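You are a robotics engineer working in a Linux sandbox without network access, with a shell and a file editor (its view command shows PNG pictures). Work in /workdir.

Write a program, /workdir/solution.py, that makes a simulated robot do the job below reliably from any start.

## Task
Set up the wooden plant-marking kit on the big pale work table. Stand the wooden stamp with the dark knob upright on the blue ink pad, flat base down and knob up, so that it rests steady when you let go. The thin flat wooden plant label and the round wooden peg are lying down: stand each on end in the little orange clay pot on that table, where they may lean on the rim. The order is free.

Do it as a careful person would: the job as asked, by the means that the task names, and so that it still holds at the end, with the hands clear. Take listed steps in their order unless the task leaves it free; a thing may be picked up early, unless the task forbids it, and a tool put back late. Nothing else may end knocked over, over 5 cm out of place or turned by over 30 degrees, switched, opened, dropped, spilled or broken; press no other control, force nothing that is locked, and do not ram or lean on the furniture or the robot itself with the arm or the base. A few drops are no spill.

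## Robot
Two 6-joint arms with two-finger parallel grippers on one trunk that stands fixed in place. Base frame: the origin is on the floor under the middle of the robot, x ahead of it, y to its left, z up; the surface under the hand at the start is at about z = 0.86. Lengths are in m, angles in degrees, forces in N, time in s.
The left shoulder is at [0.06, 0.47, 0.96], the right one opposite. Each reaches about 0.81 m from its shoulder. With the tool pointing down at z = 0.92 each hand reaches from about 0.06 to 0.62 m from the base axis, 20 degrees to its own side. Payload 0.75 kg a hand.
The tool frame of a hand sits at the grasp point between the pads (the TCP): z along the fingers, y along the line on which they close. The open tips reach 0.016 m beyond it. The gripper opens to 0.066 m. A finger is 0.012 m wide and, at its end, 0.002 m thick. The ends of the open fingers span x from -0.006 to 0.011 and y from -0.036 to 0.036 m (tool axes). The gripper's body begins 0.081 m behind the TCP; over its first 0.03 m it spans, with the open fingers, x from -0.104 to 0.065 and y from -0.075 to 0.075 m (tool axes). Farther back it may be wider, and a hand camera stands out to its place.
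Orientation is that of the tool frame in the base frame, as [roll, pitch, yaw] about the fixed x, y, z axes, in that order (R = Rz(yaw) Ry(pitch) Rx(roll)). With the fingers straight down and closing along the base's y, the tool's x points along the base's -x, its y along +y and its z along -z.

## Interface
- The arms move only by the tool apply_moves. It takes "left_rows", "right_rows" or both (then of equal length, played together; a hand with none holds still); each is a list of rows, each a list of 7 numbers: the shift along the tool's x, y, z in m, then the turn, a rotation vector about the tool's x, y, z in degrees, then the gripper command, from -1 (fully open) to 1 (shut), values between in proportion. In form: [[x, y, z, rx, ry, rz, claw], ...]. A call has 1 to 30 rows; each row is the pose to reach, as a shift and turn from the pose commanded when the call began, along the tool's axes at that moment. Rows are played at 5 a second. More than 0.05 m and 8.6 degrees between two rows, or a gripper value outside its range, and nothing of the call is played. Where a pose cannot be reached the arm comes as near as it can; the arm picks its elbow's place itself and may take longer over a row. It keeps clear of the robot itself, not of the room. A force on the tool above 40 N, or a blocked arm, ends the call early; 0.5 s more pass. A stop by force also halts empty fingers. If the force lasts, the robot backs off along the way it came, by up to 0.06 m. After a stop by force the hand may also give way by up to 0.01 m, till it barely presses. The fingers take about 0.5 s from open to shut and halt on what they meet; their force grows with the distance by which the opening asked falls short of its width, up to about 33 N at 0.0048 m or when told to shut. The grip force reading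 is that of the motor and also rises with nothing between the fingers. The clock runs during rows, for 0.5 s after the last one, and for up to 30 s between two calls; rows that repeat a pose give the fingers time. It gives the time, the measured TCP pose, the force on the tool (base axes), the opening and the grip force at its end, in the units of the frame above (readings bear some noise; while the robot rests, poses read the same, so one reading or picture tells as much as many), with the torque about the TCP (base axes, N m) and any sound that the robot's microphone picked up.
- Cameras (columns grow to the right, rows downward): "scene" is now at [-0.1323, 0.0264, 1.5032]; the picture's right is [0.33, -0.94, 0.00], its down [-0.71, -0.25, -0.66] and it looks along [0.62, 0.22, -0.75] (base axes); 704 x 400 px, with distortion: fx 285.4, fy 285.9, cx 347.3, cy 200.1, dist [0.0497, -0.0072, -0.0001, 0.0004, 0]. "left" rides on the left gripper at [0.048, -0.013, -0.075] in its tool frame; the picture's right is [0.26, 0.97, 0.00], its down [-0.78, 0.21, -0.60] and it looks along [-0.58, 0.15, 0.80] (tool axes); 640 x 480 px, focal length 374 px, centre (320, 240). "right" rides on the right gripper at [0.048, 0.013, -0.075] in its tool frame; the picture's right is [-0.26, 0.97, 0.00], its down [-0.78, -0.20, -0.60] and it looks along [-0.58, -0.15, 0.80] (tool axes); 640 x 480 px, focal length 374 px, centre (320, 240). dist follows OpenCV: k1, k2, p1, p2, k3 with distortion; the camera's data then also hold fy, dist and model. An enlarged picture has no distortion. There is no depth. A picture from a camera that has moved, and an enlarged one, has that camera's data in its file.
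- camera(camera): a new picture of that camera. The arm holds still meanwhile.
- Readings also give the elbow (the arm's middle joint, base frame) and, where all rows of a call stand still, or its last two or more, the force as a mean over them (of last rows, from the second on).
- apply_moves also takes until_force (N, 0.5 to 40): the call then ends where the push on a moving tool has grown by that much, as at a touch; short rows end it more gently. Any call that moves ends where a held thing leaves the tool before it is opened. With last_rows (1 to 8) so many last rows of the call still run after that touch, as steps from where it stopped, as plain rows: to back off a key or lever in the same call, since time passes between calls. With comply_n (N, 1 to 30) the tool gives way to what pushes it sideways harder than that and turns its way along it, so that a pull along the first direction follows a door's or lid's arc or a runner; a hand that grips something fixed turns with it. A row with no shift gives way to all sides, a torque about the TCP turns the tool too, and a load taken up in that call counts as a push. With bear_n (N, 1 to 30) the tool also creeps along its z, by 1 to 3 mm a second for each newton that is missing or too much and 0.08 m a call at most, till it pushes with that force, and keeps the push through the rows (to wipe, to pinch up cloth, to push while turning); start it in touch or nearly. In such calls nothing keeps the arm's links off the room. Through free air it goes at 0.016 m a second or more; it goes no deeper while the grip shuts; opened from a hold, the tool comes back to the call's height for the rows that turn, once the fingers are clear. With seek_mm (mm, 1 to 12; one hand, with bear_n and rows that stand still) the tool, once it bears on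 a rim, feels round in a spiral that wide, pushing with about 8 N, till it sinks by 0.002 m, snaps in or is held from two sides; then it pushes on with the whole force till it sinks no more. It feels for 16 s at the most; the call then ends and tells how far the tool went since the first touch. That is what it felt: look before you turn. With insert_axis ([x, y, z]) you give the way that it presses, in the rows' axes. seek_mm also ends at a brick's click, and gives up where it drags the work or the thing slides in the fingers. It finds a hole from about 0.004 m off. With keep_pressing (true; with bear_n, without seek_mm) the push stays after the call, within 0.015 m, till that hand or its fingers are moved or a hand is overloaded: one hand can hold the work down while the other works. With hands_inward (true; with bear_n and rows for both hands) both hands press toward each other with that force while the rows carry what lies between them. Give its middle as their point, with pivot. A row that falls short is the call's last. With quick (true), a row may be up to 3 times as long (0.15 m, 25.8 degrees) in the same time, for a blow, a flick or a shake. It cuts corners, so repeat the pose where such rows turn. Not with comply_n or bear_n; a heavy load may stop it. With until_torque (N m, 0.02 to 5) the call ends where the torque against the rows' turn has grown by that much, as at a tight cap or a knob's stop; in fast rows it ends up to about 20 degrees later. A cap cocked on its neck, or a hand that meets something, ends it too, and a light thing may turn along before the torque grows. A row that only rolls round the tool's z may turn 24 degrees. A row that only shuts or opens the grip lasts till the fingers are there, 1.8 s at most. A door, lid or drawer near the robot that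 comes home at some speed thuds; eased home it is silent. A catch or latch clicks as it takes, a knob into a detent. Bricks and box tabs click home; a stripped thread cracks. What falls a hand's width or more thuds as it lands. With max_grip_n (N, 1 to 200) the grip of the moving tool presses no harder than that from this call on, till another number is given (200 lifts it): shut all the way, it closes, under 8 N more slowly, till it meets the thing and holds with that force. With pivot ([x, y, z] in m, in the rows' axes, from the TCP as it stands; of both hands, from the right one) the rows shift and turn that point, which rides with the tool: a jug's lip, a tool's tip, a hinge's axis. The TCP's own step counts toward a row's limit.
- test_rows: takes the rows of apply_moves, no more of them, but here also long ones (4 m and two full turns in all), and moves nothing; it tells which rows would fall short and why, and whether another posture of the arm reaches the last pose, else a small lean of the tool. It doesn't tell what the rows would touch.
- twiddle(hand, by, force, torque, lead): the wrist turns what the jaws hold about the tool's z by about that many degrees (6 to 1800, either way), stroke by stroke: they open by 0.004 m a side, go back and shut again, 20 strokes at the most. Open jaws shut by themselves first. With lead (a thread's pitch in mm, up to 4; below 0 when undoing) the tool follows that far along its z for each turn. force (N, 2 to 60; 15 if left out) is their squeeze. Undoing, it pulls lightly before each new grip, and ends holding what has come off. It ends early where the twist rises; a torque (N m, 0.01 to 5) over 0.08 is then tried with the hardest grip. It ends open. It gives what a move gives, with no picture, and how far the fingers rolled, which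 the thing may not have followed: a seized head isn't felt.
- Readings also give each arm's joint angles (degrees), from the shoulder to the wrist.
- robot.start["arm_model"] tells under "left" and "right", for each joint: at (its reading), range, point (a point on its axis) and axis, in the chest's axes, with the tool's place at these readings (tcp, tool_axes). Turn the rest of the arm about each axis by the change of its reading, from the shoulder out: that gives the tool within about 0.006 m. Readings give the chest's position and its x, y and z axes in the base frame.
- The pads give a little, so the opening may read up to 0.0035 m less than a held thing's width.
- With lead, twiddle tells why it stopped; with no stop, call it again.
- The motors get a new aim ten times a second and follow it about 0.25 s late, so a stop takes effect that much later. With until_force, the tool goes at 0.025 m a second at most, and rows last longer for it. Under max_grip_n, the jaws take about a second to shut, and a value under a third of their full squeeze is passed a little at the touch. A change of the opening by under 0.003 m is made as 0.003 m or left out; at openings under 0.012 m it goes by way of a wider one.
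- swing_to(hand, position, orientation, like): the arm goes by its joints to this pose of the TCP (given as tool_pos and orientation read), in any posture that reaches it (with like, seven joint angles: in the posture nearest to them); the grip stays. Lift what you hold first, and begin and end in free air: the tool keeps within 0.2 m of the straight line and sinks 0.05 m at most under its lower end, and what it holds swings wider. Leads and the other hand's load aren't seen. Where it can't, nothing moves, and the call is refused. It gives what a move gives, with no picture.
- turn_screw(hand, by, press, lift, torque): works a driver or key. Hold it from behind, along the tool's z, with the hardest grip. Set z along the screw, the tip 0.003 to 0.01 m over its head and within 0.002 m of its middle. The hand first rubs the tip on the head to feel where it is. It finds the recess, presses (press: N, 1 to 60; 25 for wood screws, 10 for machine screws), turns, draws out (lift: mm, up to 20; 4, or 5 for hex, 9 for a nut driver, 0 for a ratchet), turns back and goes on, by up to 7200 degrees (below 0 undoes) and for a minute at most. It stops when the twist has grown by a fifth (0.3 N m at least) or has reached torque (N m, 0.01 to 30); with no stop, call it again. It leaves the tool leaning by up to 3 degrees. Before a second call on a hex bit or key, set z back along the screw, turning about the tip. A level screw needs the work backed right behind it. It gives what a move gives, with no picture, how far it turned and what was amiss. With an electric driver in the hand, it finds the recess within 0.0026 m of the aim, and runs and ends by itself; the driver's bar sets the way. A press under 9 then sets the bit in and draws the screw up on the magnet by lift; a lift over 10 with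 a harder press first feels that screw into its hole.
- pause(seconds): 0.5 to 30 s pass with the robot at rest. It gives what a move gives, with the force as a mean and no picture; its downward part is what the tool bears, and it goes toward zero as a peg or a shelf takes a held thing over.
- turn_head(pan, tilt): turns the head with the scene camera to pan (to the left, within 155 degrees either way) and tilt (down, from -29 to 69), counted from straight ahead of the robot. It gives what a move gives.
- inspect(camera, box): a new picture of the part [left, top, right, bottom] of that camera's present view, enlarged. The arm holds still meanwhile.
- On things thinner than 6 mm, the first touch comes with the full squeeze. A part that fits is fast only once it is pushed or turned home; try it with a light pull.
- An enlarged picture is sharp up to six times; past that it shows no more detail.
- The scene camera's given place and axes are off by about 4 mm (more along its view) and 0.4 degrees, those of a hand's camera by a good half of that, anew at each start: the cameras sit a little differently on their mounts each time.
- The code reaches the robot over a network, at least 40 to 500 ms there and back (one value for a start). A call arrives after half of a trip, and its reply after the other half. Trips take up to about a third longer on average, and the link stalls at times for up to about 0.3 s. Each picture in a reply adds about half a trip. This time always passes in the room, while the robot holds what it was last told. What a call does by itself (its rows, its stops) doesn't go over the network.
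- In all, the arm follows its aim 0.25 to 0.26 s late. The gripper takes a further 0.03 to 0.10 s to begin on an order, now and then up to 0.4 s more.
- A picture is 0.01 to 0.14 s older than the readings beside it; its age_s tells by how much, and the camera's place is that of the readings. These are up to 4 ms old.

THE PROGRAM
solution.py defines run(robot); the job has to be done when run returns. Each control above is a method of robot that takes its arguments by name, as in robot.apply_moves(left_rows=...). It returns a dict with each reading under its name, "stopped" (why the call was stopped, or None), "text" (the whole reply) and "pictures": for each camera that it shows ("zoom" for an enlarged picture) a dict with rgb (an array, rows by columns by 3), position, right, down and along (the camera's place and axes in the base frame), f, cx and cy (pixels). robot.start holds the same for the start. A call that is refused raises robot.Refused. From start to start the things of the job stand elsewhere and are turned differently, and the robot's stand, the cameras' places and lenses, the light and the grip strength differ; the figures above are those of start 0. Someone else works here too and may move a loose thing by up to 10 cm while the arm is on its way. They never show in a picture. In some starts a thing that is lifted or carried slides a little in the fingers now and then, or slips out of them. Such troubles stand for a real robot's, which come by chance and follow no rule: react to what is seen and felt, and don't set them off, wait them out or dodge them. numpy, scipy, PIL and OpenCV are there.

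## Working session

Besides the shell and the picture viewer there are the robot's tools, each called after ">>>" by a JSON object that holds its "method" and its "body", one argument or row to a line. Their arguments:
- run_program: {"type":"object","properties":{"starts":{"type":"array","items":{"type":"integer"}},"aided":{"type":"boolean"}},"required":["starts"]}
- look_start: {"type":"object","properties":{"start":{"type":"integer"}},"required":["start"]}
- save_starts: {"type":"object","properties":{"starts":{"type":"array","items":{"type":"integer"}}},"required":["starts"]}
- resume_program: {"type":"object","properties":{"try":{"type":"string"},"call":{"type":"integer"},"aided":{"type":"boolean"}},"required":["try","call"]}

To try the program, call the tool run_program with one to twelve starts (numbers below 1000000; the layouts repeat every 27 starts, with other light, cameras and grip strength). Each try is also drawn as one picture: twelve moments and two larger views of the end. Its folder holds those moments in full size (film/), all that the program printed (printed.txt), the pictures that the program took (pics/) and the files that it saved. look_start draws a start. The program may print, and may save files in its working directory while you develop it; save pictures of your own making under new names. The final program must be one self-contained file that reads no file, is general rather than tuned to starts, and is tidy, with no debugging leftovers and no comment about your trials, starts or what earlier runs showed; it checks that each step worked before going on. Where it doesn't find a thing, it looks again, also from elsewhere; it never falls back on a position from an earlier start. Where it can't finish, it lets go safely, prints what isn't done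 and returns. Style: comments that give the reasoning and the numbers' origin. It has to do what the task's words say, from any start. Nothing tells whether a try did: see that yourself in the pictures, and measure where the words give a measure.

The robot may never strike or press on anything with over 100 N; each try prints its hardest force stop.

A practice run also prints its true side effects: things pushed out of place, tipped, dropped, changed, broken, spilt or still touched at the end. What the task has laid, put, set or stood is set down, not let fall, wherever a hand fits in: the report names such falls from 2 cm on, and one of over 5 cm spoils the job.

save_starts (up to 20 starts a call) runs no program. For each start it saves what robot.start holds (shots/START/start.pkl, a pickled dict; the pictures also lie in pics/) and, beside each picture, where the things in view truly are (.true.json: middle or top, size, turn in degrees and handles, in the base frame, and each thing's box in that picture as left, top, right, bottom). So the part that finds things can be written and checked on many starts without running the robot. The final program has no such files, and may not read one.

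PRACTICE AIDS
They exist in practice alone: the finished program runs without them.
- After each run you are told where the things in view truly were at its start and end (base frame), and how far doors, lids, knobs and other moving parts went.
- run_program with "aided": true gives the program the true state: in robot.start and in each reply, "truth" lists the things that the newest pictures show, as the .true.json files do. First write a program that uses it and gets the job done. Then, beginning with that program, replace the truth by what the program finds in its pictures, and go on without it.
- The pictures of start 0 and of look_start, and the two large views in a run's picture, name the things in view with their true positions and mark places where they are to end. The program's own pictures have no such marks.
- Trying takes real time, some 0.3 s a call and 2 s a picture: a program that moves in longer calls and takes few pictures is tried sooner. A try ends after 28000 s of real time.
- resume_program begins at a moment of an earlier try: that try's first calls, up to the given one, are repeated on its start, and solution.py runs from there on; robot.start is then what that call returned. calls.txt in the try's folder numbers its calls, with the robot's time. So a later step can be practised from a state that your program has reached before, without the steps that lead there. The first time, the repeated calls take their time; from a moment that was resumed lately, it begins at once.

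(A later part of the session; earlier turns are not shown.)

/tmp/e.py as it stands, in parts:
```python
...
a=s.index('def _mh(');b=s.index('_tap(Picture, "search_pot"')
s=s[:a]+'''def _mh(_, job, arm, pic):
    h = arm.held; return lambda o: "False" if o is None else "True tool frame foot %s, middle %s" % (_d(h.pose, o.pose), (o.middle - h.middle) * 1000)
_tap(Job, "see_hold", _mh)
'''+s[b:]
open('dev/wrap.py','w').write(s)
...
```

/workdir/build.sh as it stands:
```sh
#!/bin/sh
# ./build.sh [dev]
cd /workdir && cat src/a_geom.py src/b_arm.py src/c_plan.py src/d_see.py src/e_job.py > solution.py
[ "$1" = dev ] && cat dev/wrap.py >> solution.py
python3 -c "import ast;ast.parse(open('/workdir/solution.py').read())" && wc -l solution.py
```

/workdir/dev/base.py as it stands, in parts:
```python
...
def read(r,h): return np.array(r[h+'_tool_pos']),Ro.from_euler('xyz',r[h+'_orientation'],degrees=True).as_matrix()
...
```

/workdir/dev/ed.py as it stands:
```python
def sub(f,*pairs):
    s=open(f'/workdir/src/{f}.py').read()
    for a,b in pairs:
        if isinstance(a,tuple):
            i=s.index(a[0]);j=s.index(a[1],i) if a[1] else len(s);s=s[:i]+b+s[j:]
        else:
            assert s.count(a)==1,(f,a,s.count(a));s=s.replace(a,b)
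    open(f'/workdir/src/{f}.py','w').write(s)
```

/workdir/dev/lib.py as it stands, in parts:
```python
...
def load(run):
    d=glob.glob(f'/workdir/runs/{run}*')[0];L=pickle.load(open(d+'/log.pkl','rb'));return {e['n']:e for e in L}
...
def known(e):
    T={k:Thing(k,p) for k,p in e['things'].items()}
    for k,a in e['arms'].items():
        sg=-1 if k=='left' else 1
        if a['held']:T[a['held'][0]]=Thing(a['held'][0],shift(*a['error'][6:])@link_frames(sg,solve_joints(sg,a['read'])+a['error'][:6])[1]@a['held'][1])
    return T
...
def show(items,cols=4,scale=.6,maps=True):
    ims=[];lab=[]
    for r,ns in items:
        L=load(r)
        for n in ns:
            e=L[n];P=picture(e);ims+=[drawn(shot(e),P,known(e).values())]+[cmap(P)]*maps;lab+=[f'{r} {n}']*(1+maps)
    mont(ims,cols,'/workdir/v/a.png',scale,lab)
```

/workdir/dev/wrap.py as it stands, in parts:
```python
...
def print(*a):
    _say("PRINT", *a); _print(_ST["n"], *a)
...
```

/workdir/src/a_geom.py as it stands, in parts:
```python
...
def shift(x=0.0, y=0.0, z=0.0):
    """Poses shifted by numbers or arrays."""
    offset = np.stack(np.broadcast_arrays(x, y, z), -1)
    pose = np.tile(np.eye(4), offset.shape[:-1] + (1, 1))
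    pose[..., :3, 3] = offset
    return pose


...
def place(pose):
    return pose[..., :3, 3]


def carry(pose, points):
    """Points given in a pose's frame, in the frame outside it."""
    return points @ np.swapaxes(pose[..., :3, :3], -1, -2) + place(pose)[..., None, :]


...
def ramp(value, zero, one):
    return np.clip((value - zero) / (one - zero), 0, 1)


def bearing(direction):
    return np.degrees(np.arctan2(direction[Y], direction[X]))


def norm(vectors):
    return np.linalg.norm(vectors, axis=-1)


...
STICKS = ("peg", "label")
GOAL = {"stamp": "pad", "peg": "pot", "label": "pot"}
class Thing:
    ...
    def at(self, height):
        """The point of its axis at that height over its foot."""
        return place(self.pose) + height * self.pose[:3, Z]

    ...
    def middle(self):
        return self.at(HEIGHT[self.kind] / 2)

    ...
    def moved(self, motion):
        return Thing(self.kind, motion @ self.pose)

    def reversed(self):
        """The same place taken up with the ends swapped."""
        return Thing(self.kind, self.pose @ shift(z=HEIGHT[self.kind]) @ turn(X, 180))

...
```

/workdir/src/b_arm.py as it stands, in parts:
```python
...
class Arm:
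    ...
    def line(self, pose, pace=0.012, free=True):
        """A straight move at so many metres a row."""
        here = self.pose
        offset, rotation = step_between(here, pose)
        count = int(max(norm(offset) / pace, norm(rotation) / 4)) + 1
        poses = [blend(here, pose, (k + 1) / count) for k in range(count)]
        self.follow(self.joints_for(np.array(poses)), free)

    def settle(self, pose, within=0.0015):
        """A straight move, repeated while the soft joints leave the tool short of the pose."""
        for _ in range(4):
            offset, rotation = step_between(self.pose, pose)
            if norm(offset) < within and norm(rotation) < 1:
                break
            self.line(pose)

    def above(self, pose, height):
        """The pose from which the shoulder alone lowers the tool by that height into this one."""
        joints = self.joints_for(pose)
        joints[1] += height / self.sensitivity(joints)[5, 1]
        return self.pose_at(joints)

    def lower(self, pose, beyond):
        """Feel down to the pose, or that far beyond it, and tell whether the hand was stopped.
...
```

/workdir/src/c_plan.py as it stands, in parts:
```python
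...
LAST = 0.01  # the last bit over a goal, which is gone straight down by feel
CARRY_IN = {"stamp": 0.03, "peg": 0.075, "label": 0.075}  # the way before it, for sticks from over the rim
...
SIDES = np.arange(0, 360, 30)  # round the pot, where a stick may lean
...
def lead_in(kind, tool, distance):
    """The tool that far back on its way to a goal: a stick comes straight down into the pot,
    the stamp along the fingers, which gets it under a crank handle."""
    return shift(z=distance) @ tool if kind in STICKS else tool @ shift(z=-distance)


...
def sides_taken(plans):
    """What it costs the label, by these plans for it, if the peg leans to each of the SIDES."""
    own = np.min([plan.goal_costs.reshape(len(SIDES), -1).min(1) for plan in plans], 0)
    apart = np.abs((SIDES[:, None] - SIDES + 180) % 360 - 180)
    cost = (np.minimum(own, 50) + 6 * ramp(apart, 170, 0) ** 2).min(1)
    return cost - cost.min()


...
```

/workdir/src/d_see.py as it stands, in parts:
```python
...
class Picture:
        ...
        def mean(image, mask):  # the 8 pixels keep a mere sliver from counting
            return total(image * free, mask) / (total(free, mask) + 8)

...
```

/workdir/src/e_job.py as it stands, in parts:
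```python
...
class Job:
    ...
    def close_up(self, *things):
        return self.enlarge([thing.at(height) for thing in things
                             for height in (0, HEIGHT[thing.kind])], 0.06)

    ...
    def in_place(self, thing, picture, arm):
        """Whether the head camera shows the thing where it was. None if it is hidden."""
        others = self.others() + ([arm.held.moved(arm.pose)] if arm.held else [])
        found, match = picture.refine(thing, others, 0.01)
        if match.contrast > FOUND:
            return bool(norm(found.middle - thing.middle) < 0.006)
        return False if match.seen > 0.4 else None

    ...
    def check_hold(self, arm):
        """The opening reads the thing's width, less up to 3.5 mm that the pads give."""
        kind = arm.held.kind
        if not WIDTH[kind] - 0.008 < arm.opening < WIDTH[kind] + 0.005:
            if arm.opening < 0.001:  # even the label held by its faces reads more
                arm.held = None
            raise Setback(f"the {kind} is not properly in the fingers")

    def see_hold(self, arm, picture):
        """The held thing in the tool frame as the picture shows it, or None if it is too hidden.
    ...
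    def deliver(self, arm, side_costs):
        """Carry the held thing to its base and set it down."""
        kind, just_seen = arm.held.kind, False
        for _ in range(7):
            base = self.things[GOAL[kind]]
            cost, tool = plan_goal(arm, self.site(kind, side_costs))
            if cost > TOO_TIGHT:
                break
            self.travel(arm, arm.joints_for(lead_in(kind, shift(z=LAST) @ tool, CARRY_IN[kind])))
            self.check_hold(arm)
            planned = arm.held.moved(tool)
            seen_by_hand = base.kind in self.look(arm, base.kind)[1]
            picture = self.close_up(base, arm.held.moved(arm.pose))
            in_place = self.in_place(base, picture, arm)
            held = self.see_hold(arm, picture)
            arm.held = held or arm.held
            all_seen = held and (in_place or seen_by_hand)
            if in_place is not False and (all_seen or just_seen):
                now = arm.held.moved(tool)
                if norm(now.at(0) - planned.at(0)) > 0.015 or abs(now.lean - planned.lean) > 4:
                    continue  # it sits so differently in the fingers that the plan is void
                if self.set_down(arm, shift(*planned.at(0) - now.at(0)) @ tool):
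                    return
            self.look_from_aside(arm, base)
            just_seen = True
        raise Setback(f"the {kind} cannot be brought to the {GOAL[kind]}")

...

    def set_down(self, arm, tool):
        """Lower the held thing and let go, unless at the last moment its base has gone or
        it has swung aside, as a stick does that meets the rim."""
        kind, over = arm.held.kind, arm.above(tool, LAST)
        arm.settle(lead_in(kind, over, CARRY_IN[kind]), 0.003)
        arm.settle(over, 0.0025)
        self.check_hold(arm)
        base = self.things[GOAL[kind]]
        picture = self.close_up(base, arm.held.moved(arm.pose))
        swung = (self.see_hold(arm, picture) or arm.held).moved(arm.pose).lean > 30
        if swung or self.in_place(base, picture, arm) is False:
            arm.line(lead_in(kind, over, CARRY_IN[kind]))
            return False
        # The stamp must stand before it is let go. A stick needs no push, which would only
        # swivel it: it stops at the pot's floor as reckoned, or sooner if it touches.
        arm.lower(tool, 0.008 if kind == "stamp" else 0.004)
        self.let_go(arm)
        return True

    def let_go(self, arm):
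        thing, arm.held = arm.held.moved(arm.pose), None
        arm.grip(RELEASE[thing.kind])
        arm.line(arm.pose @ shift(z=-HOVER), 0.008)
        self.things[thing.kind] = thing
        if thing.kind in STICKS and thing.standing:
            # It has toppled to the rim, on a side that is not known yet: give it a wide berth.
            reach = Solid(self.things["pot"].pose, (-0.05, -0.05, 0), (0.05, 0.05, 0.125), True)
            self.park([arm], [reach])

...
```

View /workdir/runs/020_start72/film.png

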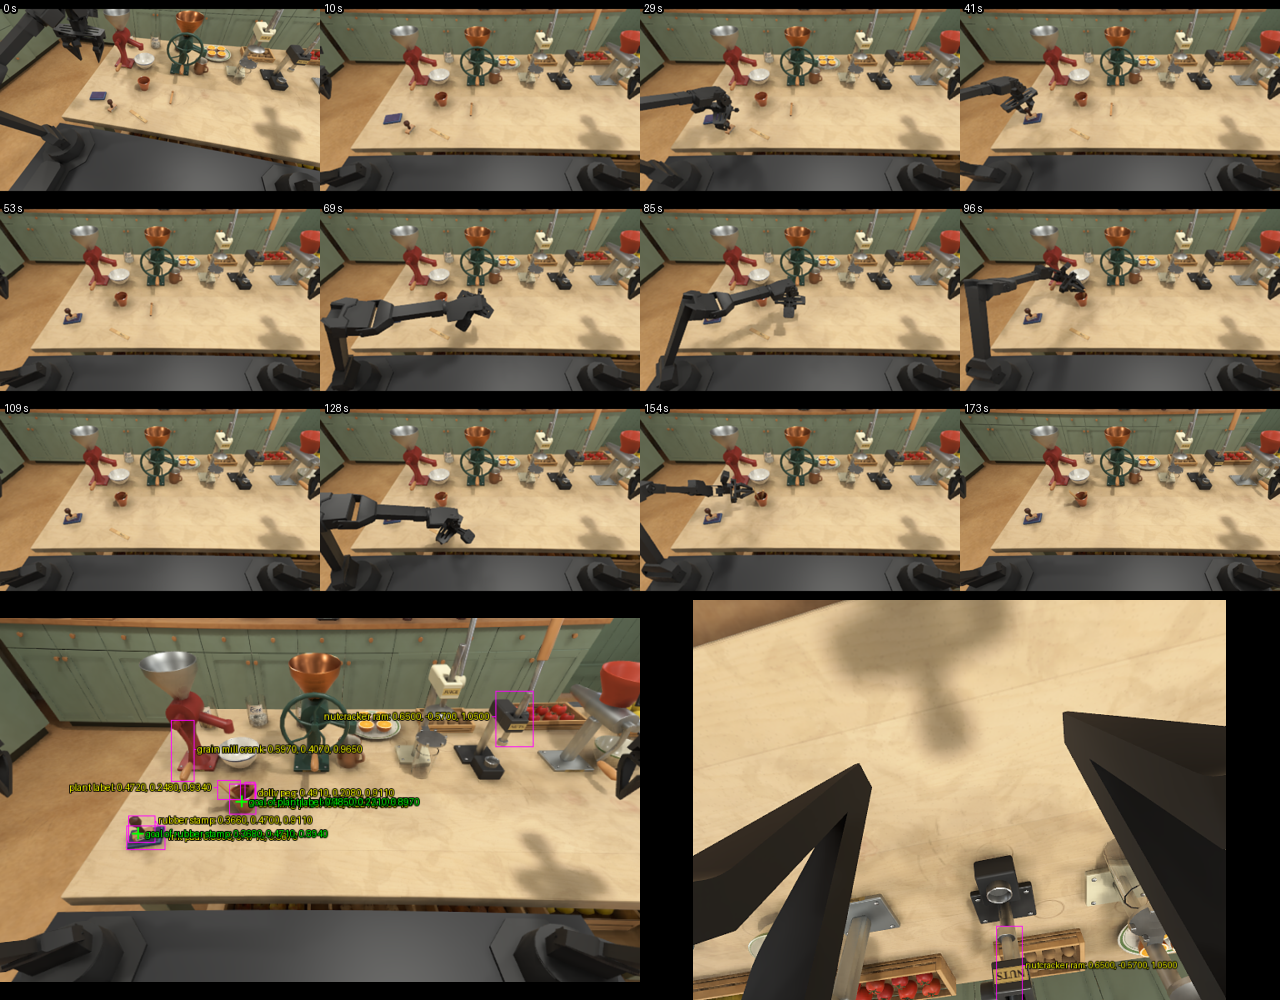

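```bash
cd /workdir && python3 -c "
exec(open('dev/lib.py').read())
show([('020_start72',[88,116,120,135])],4,.6,False)
L=load('020_start72')
for t in L[135]['rep']['truth']:print(t)
"
```

```text
{'name': 'rubber stamp', 'centre': [0.366, 0.47, 0.911], 'size': [0.05, 0.028, 0.072], 'yaw': -61.0, 'tilt': 0, 'foot_top_z': [0.875, 0.947]}
{'name': 'ink pad', 'centre': [0.368, 0.471, 0.867], 'size': [0.085, 0.06, 0.015], 'yaw': -79.0, 'tilt': 0, 'foot_top_z': [0.86, 0.875]}
{'name': 'dolly peg', 'centre': [0.491, 0.208, 0.911], 'size': [0.1, 0.015, 0.015], 'yaw': 95.0, 'tilt': 65, 'foot_top_z': [0.862, 0.96]}
{'name': 'seedling pot', 'centre': [0.485, 0.221, 0.894], 'size': [0.074, 0.074, 0.068], 'yaw': -97.0, 'tilt': 0, 'foot_top_z': [0.86, 0.928]}
{'name': 'plant label', 'centre': [0.472, 0.248, 0.934], 'size': [0.018, 0.12, 0.004], 'yaw': -159.0, 'tilt': 113, 'foot_top_z': [0.877, 0.991]}
{'name': 'nutcracker ram', 'centre': [0.65, -0.57, 1.05], 'moves': 'slides', 'axis': [0.0, 0.0, -1.0], 'now': 0.0, 'shut_open': [0.0, 0.06]}
{'name': 'grain mill crank', 'centre': [0.597, 0.407, 0.965], 'handles': [[0.573, 0.41, 0.925]], 'moves': 'turns', 'axis': [1.0, 0.0, 0.0], 'pivot': [0.635, 0.41, 1.06], 'now': 0.0, 'shut_open': [0.0, 360.0]}
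```

View /workdir/v/a.png

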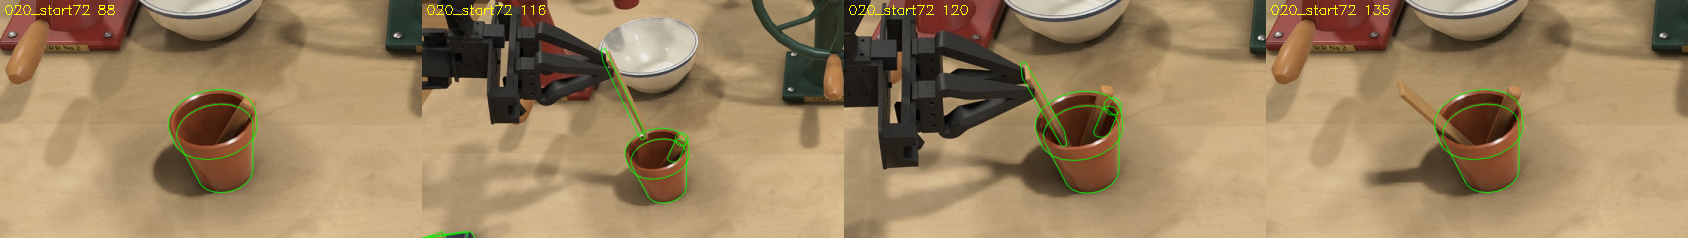

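```bash
cd /workdir && grep -n "" runs/020_start70/events.txt | sed -n '/grip 0.000 -> 0.01[01]/,/label cost/p' | cut -c1-200 | head -50; python3 -c "
exec(open('dev/lib.py').read())
L=load('020_start70')
ns=[n for n,e in L.items() if 'zoom' in e['pics'] and 70<n<105];print(ns)
for n,e in L.items():
    for t in e['rep'].get('truth') or []:
        if t['name']=='seedling pot':print(n,t['centre'],t['yaw'],end='; ')
show([('020_start70',ns[:8])],4,.6,False)
"
```

```text
57: 63 100.9 grip 0.000 -> 0.0109 33.4 N
58: 64 103.1 plan_goal cost 5.8 tilt 63
59: 66 111.4 travel right [ 29.  31.  71.  59.  34. -58.] miss [ 0.1  0.   0.6 -0.4 -0.3  0.6] open 0.0109
60: 67 111.4 look right pot [] [0. 0. 0.] mm [0. 0. 0.] deg
61: 68 111.4 in_place True pot
62: 68 111.4 see_hold True tool frame foot [-5.1 -1.7 -2. ] mm [ 0.2 -1.1 -0.2] deg, middle [-4.8 -1.5 -2.9]
63: 70 115.1 settle [ 589.8  -71.8 1029.1] miss [ 0.4 -0.7  0.9] mm [-0.   0.2 -0.1] deg
64: 73 119.6 settle [589.8 -71.8 954.1] miss [ 0.4 -0.4  1.1] mm [ 0.2 -0.2 -0.2] deg
65: 74 119.6 see_hold False
66: 74 119.6 in_place False pot
67: 76 126.9 travel right [ 23.  28.  71.  60. 106. -97.] miss [-0.4  0.1 -0.2 -0.5 -0.   0.4] open 0.0109
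68: 79 126.9 find pot [577.3 -60.5 894. ] lean 0
69: 80 126.9 see_hold True tool frame foot [ 3.2  0.4 -0.1] mm [ 0.   0.7 -0.6] deg, middle [3.  0.9 0.5]
70: 80 126.9 look_from_aside 
71: 80 126.9 plan_goal cost 7.0 tilt 70
72: 81 134.6 travel right [ 28.  30.  77.  79.  32. -75.] miss [-0.   0.1 -0.4 -0.1  0.5  0.4] open 0.0109
73: 82 134.6 look right pot [] [0. 0. 0.] mm [0. 0. 0.] deg
74: 83 134.6 in_place True pot
75: 83 134.6 see_hold True tool frame foot [-2.7 -0.6  1.3] mm [ 0.  -1.3 -0.2] deg, middle [-2.3 -0.4  0.2]
76: 85 138.2 settle [ 591.5  -81.3 1028.9] miss [-0.6  0.6  0.6] mm [0.2 0.  0.2] deg
77: 86 140.5 settle [591.5 -81.3 953.9] miss [-1.5 -0.8 -1.4] mm [-0.1  0.2  0.1] deg
78: 87 140.5 see_hold False
79: 87 140.5 in_place True pot
80: 92 146.8 lower True [-1.6 -0.6  2.5] mm [ 0.2  0.2 -0.1] deg F [-5.0, -3.4, 3.7] steps [-3.2 -2.6 -0.3  0.   0. ]
81: 93 148.5 grip 0.030 -> 0.0298 0.0 N
82: 96 159.9 travel right [-24. -27.  96.   0. 111. -24.] miss [-2.2 -1.   0.3  1.2 -0.3 -1.7] open 0.0298
83: 97 161.6 grip 0.066 -> 0.0658 0.0 N
84: 99 161.6 find pad [535.4 265.9 867.5] lean 0
85: 99 161.6 find pot [577.3 -60.5 894. ] lean 0
86:100 161.6 find stamp [532.5 264.8 911. ] lean 0
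87:100 161.6 find None
88:100 161.6 find label [338.6 100.9 862. ] lean 90
89:101 161.6 search_pot peg [597.4 -70.9 915.7] lean 13 c0.67 s0.89
90:101 161.6 plan_transfer left label cost 8.0 tilt 10 DETOUR
[74, 77, 78, 79, 80, 83, 87, 98, 99, 100, 101]
1 [0.56, -0.071, 0.894] -117.0; 2 [0.56, -0.071, 0.894] -117.0; 3 [0.56, -0.071, 0.894] -117.0; 4 [0.56, -0.071, 0.894] -117.0; 5 [0.56, -0.071, 0.894] -117.0; 6 [0.56, -0.071, 0.894] -117.0; 7 [0.56, -0.071, 0.894] -117.0; 8 [0.56, -0.071, 0.894] -117.0; 9 [0.56, -0.071, 0.894] -117.0; 10 [0.56, -0.071, 0.894] -117.0; 11 [0.56, -0.071, 0.894] -117.0; 12 [0.56, -0.071, 0.894] -117.0; 13 [0.56, -0.071, 0.894] -117.0; 14 [0.56, -0.071, 0.894] -117.0; 15 [0.56, -0.071, 0.894] -117.0; 16 [0.56, -0.071, 0.894] -117.0; 17 [0.56, -0.071, 0.894] -117.0; 18 [0.56, -0.071, 0.894] -117.0; 19 [0.56, -0.071, 0.894] -117.0; 20 [0.56, -0.071, 0.894] -117.0; 21 [0.56, -0.071, 0.894] -117.0; 22 [0.56, -0.071, 0.894] -117.0; 23 [0.56, -0.071, 0.894] -117.0; 24 [0.56, -0.071, 0.894] -117.0; 25 [0.56, -0.071, 0.894] -117.0; 26 [0.56, -0.071, 0.894] -117.0; 27 [0.56, -0.071, 0.894] -117.0; 28 [0.56, -0.071, 0.894] -117.0; 29 [0.56, -0.071, 0.894] -117.0; 30 [0.56, -0.071, 0.894] -117.0; 31 [0.56, -0.071, 0.894] -117.0; 32 [0.56, -0.071, 0.894] -117.0; 33 [0.56, -0.071, 0.894] -117.0; 34 [0.56, -0.071, 0.894] -117.0; 35 [0.56, -0.071, 0.894] -117.0; 36 [0.56, -0.071, 0.894] -117.0; 37 [0.56, -0.071, 0.894] -117.0; 38 [0.56, -0.071, 0.894] -117.0; 39 [0.56, -0.071, 0.894] -117.0; 40 [0.56, -0.071, 0.894] -117.0; 41 [0.56, -0.071, 0.894] -117.0; 42 [0.56, -0.071, 0.894] -117.0; 43 [0.56, -0.071, 0.894] -117.0; 44 [0.56, -0.071, 0.894] -117.0; 45 [0.56, -0.071, 0.894] -117.0; 46 [0.56, -0.071, 0.894] -117.0; 47 [0.56, -0.071, 0.894] -117.0; 48 [0.56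, -0.071, 0.894] -117.0; 49 [0.56, -0.071, 0.894] -117.0; 50 [0.56, -0.071, 0.894] -117.0; 51 [0.56, -0.071, 0.894] -117.0; 52 [0.56, -0.071, 0.894] -117.0; 53 [0.56, -0.071, 0.894] -117.0; 54 [0.56, -0.071, 0.894] -117.0; 55 [0.56, -0.071, 0.894] -117.0; 56 [0.56, -0.071, 0.894] -117.0; 57 [0.56, -0.071, 0.894] -117.0; 58 [0.56, -0.071, 0.894] -117.0; 59 [0.56, -0.071, 0.894] -117.0; 60 [0.56, -0.071, 0.894] -117.0; 61 [0.56, -0.071, 0.894] -117.0; 62 [0.56, -0.071, 0.894] -117.0; 63 [0.56, -0.071, 0.894] -117.0; 64 [0.56, -0.071, 0.894] -117.0; 65 [0.56, -0.071, 0.894] -117.0; 66 [0.56, -0.071, 0.894] -117.0; 67 [0.56, -0.071, 0.894] -117.0; 68 [0.56, -0.071, 0.894] -117.0; 69 [0.56, -0.071, 0.894] -117.0; 70 [0.56, -0.071, 0.894] -117.0; 71 [0.562, -0.071, 0.895] -117.0; 72 [0.564, -0.07, 0.895] -123.0; 73 [0.565, -0.068, 0.894] -128.0; 74 [0.565, -0.068, 0.894] -128.0; 75 [0.565, -0.068, 0.894] -128.0; 76 [0.565, -0.068, 0.894] -128.0; 77 [0.565, -0.068, 0.894] -128.0; 78 [0.565, -0.068, 0.894] -128.0; 79 [0.565, -0.068, 0.894] -128.0; 80 [0.565, -0.068, 0.894] -128.0; 81 [0.565, -0.068, 0.894] -128.0; 82 [0.565, -0.068, 0.894] -128.0; 83 [0.565, -0.068, 0.894] -128.0; 84 [0.565, -0.068, 0.894] -128.0; 85 [0.565, -0.068, 0.894] -128.0; 86 [0.566, -0.068, 0.895] -128.0; 87 [0.566, -0.068, 0.895] -128.0; 88 [0.566, -0.068, 0.895] -128.0; 89 [0.567, -0.068, 0.895] -128.0; 90 [0.567, -0.068, 0.895] -129.0; 91 [0.567, -0.068, 0.895] -129.0; 92 [0.567, -0.067, 0.894] -129.0; 93 [0.566, -0.067, 0.894] -129.0; 94 [0.566, -0.067, 0.894] -129.0; 95 [0.566, -0.067, 0.894] -129.0; 96 [0.566, -0.067, 0.894] -129.0; 97 [0.566, -0.067, 0.894] -129.0; 98 [0.566, -0.067, 0.894] -129.0; 99 [0.566, -0.067, 0.894] -129.0; 100 [0.566, -0.067, 0.894] -129.0; 101 [0.566, -0.067, 0.894] -129.0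; 102 [0.566, -0.067, 0.894] -129.0; 103 [0.566, -0.067, 0.894] -129.0; 104 [0.566, -0.067, 0.894] -129.0; 105 [0.566, -0.067, 0.894] -129.0; 106 [0.566, -0.067, 0.894] -129.0; 107 [0.566, -0.067, 0.894] -129.0; 108 [0.566, -0.067, 0.894] -129.0; 109 [0.566, -0.067, 0.894] -129.0; 110 [0.566, -0.067, 0.894] -129.0; 111 [0.566, -0.067, 0.894] -129.0; 112 [0.566, -0.067, 0.894] -129.0; 113 [0.566, -0.067, 0.894] -129.0; 114 [0.566, -0.067, 0.894] -129.0; 115 [0.566, -0.067, 0.894] -129.0; 116 [0.566, -0.067, 0.894] -129.0; 117 [0.566, -0.067, 0.894] -129.0; 118 [0.566, -0.067, 0.894] -129.0; 119 [0.566, -0.067, 0.894] -129.0; 120 [0.566, -0.067, 0.894] -129.0; 121 [0.566, -0.067, 0.894] -129.0; 122 [0.566, -0.067, 0.894] -129.0; 123 [0.566, -0.067, 0.894] -129.0; 124 [0.566, -0.067, 0.894] -129.0; 125 [0.566, -0.067, 0.894] -129.0; 126 [0.566, -0.067, 0.894] -129.0; 127 [0.566, -0.067, 0.894] -129.0; 128 [0.566, -0.067, 0.894] -129.0; 129 [0.566, -0.067, 0.894] -129.0; 130 [0.566, -0.067, 0.894] -129.0; 131 [0.566, -0.067, 0.894] -129.0; 132 [0.566, -0.067, 0.894] -129.0; 133 [0.566, -0.067, 0.894] -129.0; 134 [0.566, -0.067, 0.894] -129.0; 135 [0.566, -0.067, 0.894] -129.0; 136 [0.566, -0.067, 0.894] -129.0; 137 [0.566, -0.067, 0.894] -129.0; 138 [0.566, -0.067, 0.894] -129.0; 139 [0.566, -0.067, 0.894] -129.0; 140 [0.566, -0.067, 0.894] -129.0; 141 [0.566, -0.067, 0.894] -129.0; 142 [0.566, -0.067, 0.894] -129.0; 143 [0.566, -0.067, 0.894] -129.0; 144 [0.566, -0.067, 0.894] -129.0; 145 [0.566, -0.067, 0.894] -129.0; 146 [0.566, -0.067, 0.894] -129.0; 
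```

View /workdir/v/a.png

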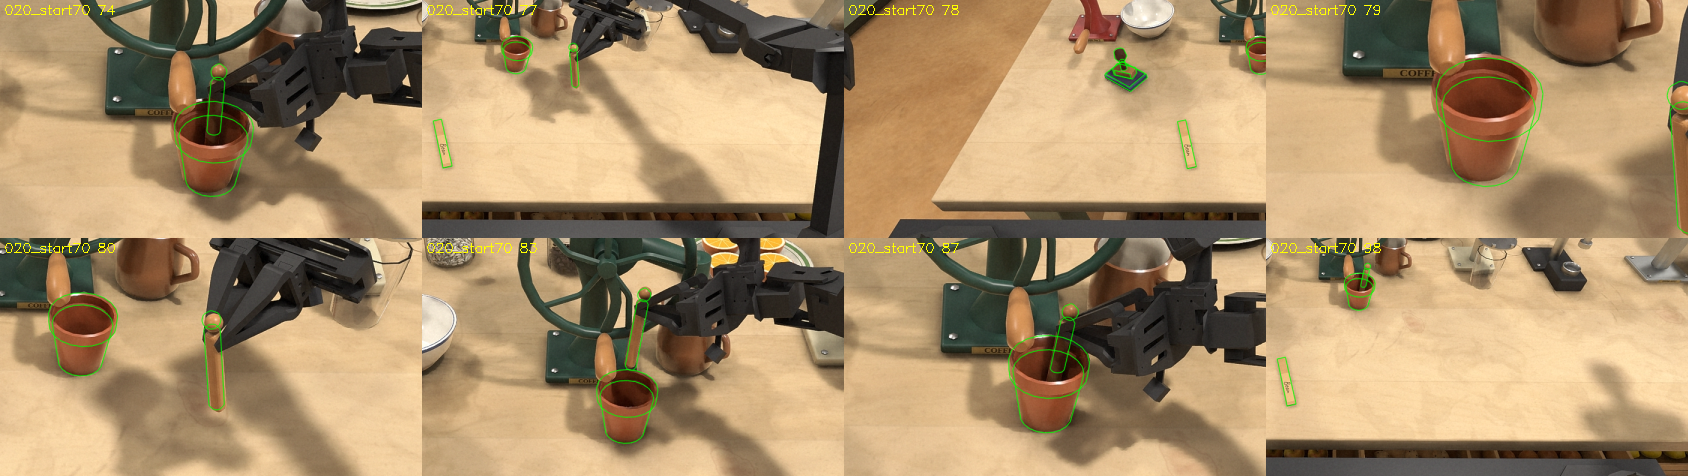

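```bash
cd /workdir && cat > dev/tb.py <<'E'
# belief error of the held stick relative to the pot at the last picture before lowering
exec(open('/workdir/dev/lib.py').read())
import re
N={'rubber stamp':'stamp','ink pad':'pad','dolly peg':'peg','seedling pot':'pot','plant label':'label'}
R=[]
for run in sys.argv[1:]:
  for d in sorted(glob.glob(f'/workdir/runs/{run}*')):
    L=load(d.split('/')[-1]);ev=open(d+'/events.txt').read().split('\n')
    for i,l in enumerate(ev):
        w=l.split()
        if len(w)>3 and w[2]=='in_place' and w[4]=='pot' and ev[i-1].split()[2]=='see_hold':
            e=L[int(w[0])];K=known(e);T={N[t['name']]:t for t in e['rep']['truth'] if t['name'] in N}
            k=[a['held'][0] for a in e['arms'].values() if a['held']][0]
            if k not in T or 'pot' not in T:continue
            b=(K[k].middle-K['pot'].middle)*1000;t=(np.array(T[k]['centre'])-T['pot']['centre'])*1000
            out=b[:2]/np.hypot(*b[:2]);look=[x for x in ev[:i] if ' look ' in x][-1]
            R.append((d[-11:],k,t-b,(t-b)[:2]@out,"'pot'" in look,np.hypot(*t[:2])))
for k in('peg','label'):
  for s in(True,False):
    E=np.array([r[2] for r in R if r[1]==k and r[4]==s])
    if len(E):print(k,'hand saw pot',s,len(E),'mean',E.mean(0),'sd',E.std(0),'max',np.abs(E).max(0))
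for r in sorted(R,key=lambda r:-np.hypot(*r[2][:2]))[:10]:print(r)
E
python3 dev/tb.py 019 020
```

```text
peg hand saw pot True 3 mean [ 0.97 -0.84 -2.32] sd [0.82 1.13 1.11] max [1.75 1.89 3.32]
peg hand saw pot False 22 mean [ 1.58 -0.58 -2.04] sd [2.18 1.94 2.12] max [5.96 4.02 6.42]
label hand saw pot True 1 mean [ 1.46  0.32 -2.88] sd [0. 0. 0.] max [1.46 0.32 2.88]
label hand saw pot False 23 mean [ 0.28 -0.09 -1.3 ] sd [1.97 0.78 1.75] max [5.04 1.96 6.42]
('020_start70', 'peg', array([ 5.96, -0.22, -6.42]), np.float64(4.566591459819617), False, np.float64(22.472205054244245))
('020_start67', 'label', array([ 5.04, -0.46, -6.42]), np.float64(-1.6987250057628183), False, np.float64(20.396078054371156))
('019_start55', 'peg', array([ 4.  , -2.09, -3.98]), np.float64(-3.654381387436315), False, np.float64(14.560219778561036))
('019_start59', 'label', array([-4.45, -0.41,  2.12]), np.float64(0.14140538998627541), False, np.float64(21.189620100417095))
('020_start70', 'peg', array([ 1.62, -4.02, -4.98]), np.float64(2.0452390574052592), False, np.float64(20.880613017821116))
('020_start66', 'peg', array([ 3.47,  2.44, -1.2 ]), np.float64(-3.654991422693295), False, np.float64(14.560219778561036))
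('019_start60', 'peg', array([ 4.2 , -0.5 , -4.18]), np.float64(0.6639402675727298), False, np.float64(21.58703314492291))
('019_start61', 'peg', array([ 3.83, -1.6 , -4.14]), np.float64(1.8710200571421673), False, np.float64(18.68154169226941))
('019_start62', 'peg', array([ 3.31,  2.32, -3.49]), np.float64(-3.617977944034755), False, np.float64(13.92838827718412))
('020_start67', 'peg', array([ 3.99,  0.16, -3.29]), np.float64(3.988905483013429), False, np.float64(20.024984394500695))
```

```bash
cd /workdir && cat > dev/tq.py <<'E'
# believed and true feet of the peg in the pot, and the label's foot as it went in
exec(open('/workdir/dev/lib.py').read())
N={'rubber stamp':'stamp','ink pad':'pad','dolly peg':'peg','seedling pot':'pot','plant label':'label'}
for run in sys.argv[1:]:
  for d in sorted(glob.glob(f'/workdir/runs/{run}*')):
    L=load(d.split('/')[-1]);ev=open(d+'/events.txt').read().split('\n')
    for i,l in enumerate(ev):
        w=l.split()
        if len(w)>3 and w[2]=='in_place' and w[4]=='pot' and ev[i-1].split()[2]=='see_hold':
            e=L[int(w[0])];K=known(e);T={N[t['name']]:t for t in e['rep']['truth'] if t['name'] in N}
            k=[a['held'][0] for a in e['arms'].values() if a['held']][0]
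            if k!='label' or 'peg' not in K:continue
            for m in range(int(w[0]),0,-1):
                for t in L[m]['rep'].get('truth') or []:
                    if t['name'] in N:T.setdefault(N[t['name']],t)
            p=K['peg'];p=p if p.lean<90 else p.reversed();o=K['pot'].at(0)
            c=(np.array(T['peg']['centre'])-T['pot']['centre'])[:2]*1000;a=np.radians(T['peg']['yaw']);u=np.array([np.cos(a),np.sin(a)]);u*=np.sign(u@c)
            ft=c-50*np.cos(np.radians(T['peg']['tilt']))*u*np.sign(90-T['peg']['tilt'])
            lf=(K['label'].at(0)-o)[:2]*1000
            print(d[-11:],'peg foot believed',((p.at(0)-o)*1000).round(),'lean %.0f'%p.lean,'true',ft.round(),'lean',abs(90-T['peg']['tilt']),'| label foot',lf.round(),'lean %.0f'%K['label'].lean,'apart %.0f'%np.hypot(*(lf-ft)),ev[i+1].split('[')[1].split(']')[0] if 'lower' in ev[i+1] else '')
E
python3 dev/tq.py 019 020
```

```text
019_start54 peg foot believed [-5. 12.  7.] lean 13 true [-1.  4.] lean 17 | label foot [  5. -11.] lean 8 apart 16  0.8  0.1 -2.6
019_start55 peg foot believed [ 6. 11.  7.] lean 17 true [1. 4.] lean 18 | label foot [ 8. -8.] lean 8 apart 14 -0.8  2.5 -1.4
019_start56 peg foot believed [  4. -13.   7.] lean 14 true [ 2. -5.] lean 15 | label foot [ 2. 12.] lean 8 apart 17 -0.6 -0.6 -2.5
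019_start57 peg foot believed [4. 1. 7.] lean 18 true [6. 7.] lean 13 | label foot [ -5. -13.] lean 8 apart 22 -0.3 -1.5 -1.9
019_start58 peg foot believed [-6.  9.  7.] lean 13 true [-8.  7.] lean 9 | label foot [13. -3.] lean 9 apart 23 -1.2 -2.1 -2.5
019_start59 peg foot believed [ -7. -10.   7.] lean 13 true [-4. -6.] lean 14 | label foot [-1. 12.] lean 8 apart 18 -1.3 -0.5 -2.7
019_start60 peg foot believed [ -7. -11.   7.] lean 24 true [-6.  7.] lean 8 | label foot [ 8. 10.] lean 9 apart 14 -0.9 -0.3 -3.5
019_start61 peg foot believed [11. -1.  7.] lean 18 true [ 7. -8.] lean 14 | label foot [-7.  9.] lean 9 apart 22 -1.9 -0.2 -3.5
019_start62 peg foot believed [  6. -12.   7.] lean 16 true [ 2. -5.] lean 18 | label foot [ 3. 12.] lean 7 apart 17 -0.9 -0.5 -2.8
019_start63 peg foot believed [-13.   2.   7.] lean 16 true [-4.  4.] lean 15 | label foot [ 9. -8.] lean 8 apart 18 -1.7 -0.2 -0.7
019_start64 peg foot believed [-1.  4.  7.] lean 18 true [-8.  3.] lean 13 | label foot [  5. -13.] lean 9 apart 20  1.3 -0.9 -2.6
019_start65 peg foot believed [-1. -2.  7.] lean 21 true [10. -6.] lean 10 | label foot [-5. 11.] lean 9 apart 23 -3.2  1.  -0.9
020_start66 peg foot believed [  7. -11.   7.] lean 17 true [-1. -6.] lean 15 | label foot [ 0. 10.] lean 8 apart 16 -1.1 -0.8 -1.3
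020_start67 peg foot believed [ 4. -0.  7.] lean 19 true [ 6. -2.] lean 14 | label foot [ -4. -12.] lean 9 apart 14 -0.  -1.7  1.3
020_start68 peg foot believed [-2.  5.  7.] lean 18 true [-7.  0.] lean 21 | label foot [-7. -9.] lean 8 apart 10  1.5  0.3 -3.5
020_start69 peg foot believed [  6. -11.   7.] lean 17 true [ 1. -4.] lean 18 | label foot [ 3. 11.] lean 8 apart 15 -0.6  0.4 -4.1
020_start70 peg foot believed [13. -2.  7.] lean 13 true [ 17. -13.] lean 0 | label foot [-6. -9.] lean 10 apart 24 -0.8 -0.2 -3. 
020_start71 peg foot believed [-6. -6.  7.] lean 16 true [-19.  -2.] lean 1 | label foot [13.  1.] lean 8 apart 32 -1.4  2.2 -1.4
020_start72 peg foot believed [13.  2.  7.] lean 27 true [ 1. 13.] lean 22 | label foot [-3. 11.] lean 11 apart 5 2.8 1.3 9.4
020_start73 peg foot believed [ -4. -10.   7.] lean 17 true [-15.  -5.] lean 4 | label foot [-3. 10.] lean 8 apart 19 -1.6 -0.5 -3.2
020_start74 peg foot believed [-8.  9.  7.] lean 14 true [-0.  5.] lean 16 | label foot [  2. -12.] lean 8 apart 17 -0.5  1.1 -2.4
020_start75 peg foot believed [-13.   2.   7.] lean 17 true [-5.  8.] lean 15 | label foot [  0. -13.] lean 7 apart 22  1.2 -0.2 -2.6
020_start76 peg foot believed [-4.  1.  7.] lean 20 true [-1.  1.] lean 18 | label foot [  4. -12.] lean 8 apart 14  1.9  2.  -2.3
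020_start77 peg foot believed [-13.   4.   7.] lean 11 true [-7.  2.] lean 14 | label foot [  7. -10.] lean 6 apart 19 -3.  -2.3 -3.6
```

```bash
cd /workdir && python3 - <<'E'
exec(open('dev/ed.py').read())
sub('a_geom',('''def norm(vectors):''','''def angle_between(a, b):
    return np.abs((a - b + 180) % 360 - 180)


def norm(vectors):'''))
sub('c_plan',('''    apart = np.abs((SIDES[:, None] - SIDES + 180) % 360 - 180)
    cost = (np.minimum(own, 50) + 6 * ramp(apart, 170, 0) ** 2).min(1)
''','''    cost = (np.minimum(own, 50) + 6 * ramp(angle_between(SIDES[:, None], SIDES), 170, 0) ** 2).min(1)
'''))
sub('e_job',('''        kind, just_seen = arm.held.kind, False
''','''        kind, just_seen, first_go = arm.held.kind, False, True
'''),('''                if self.set_down(arm, shift(*planned.at(0) - now.at(0)) @ tool):
                    return
''','''                if self.set_down(arm, shift(*planned.at(0) - now.at(0)) @ tool, first_go):
                    return
                # Something may be in the way on that side of the pot, so another is preferred.
                side = bearing(carry(np.linalg.inv(base.pose), planned.middle[None])[0])
                side_costs = side_costs + 4 * ramp(angle_between(SIDES, side), 70, 30)
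                first_go = False
'''),(('    def set_down(self','    def let_go'),'''    def set_down(self, arm, tool, first_go):
        """Lower the held thing and let go, unless at the last moment its base has gone or
        it has swung aside, as a stick does that meets the rim. Tells whether it let go."""
        kind, over = arm.held.kind, arm.above(tool, LAST)
        arm.settle(lead_in(kind, over, CARRY_IN[kind]), 0.003)
        arm.settle(over, 0.0025)
        self.check_hold(arm)
        base = self.things[GOAL[kind]]
        picture = self.close_up(base, arm.held.moved(arm.pose))
        swung = (self.see_hold(arm, picture) or arm.held).moved(arm.pose).lean > 30
        if not swung and self.in_place(base, picture, arm) is not False:
            # The stamp must stand before it is let go. A stick needs no push, which would only
            # swivel it: it stops at the pot's floor as reckoned, or sooner if it touches.
            arm.lower(tool, 0.008 if kind == "stamp" else 0.004)
            # Stopped higher than the height's doubt allows, it is on the other stick's foot.
            perched = (kind in STICKS and any(map(self.is_done, STICKS))
                       and place(arm.pose)[Z] > place(tool)[Z] + 0.006)
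            if not (perched and first_go):
                self.let_go(arm)
                return True
        arm.line(lead_in(kind, over, CARRY_IN[kind]))
        return False

'''))
E
./build.sh dev
```

```text
1678 solution.py
```

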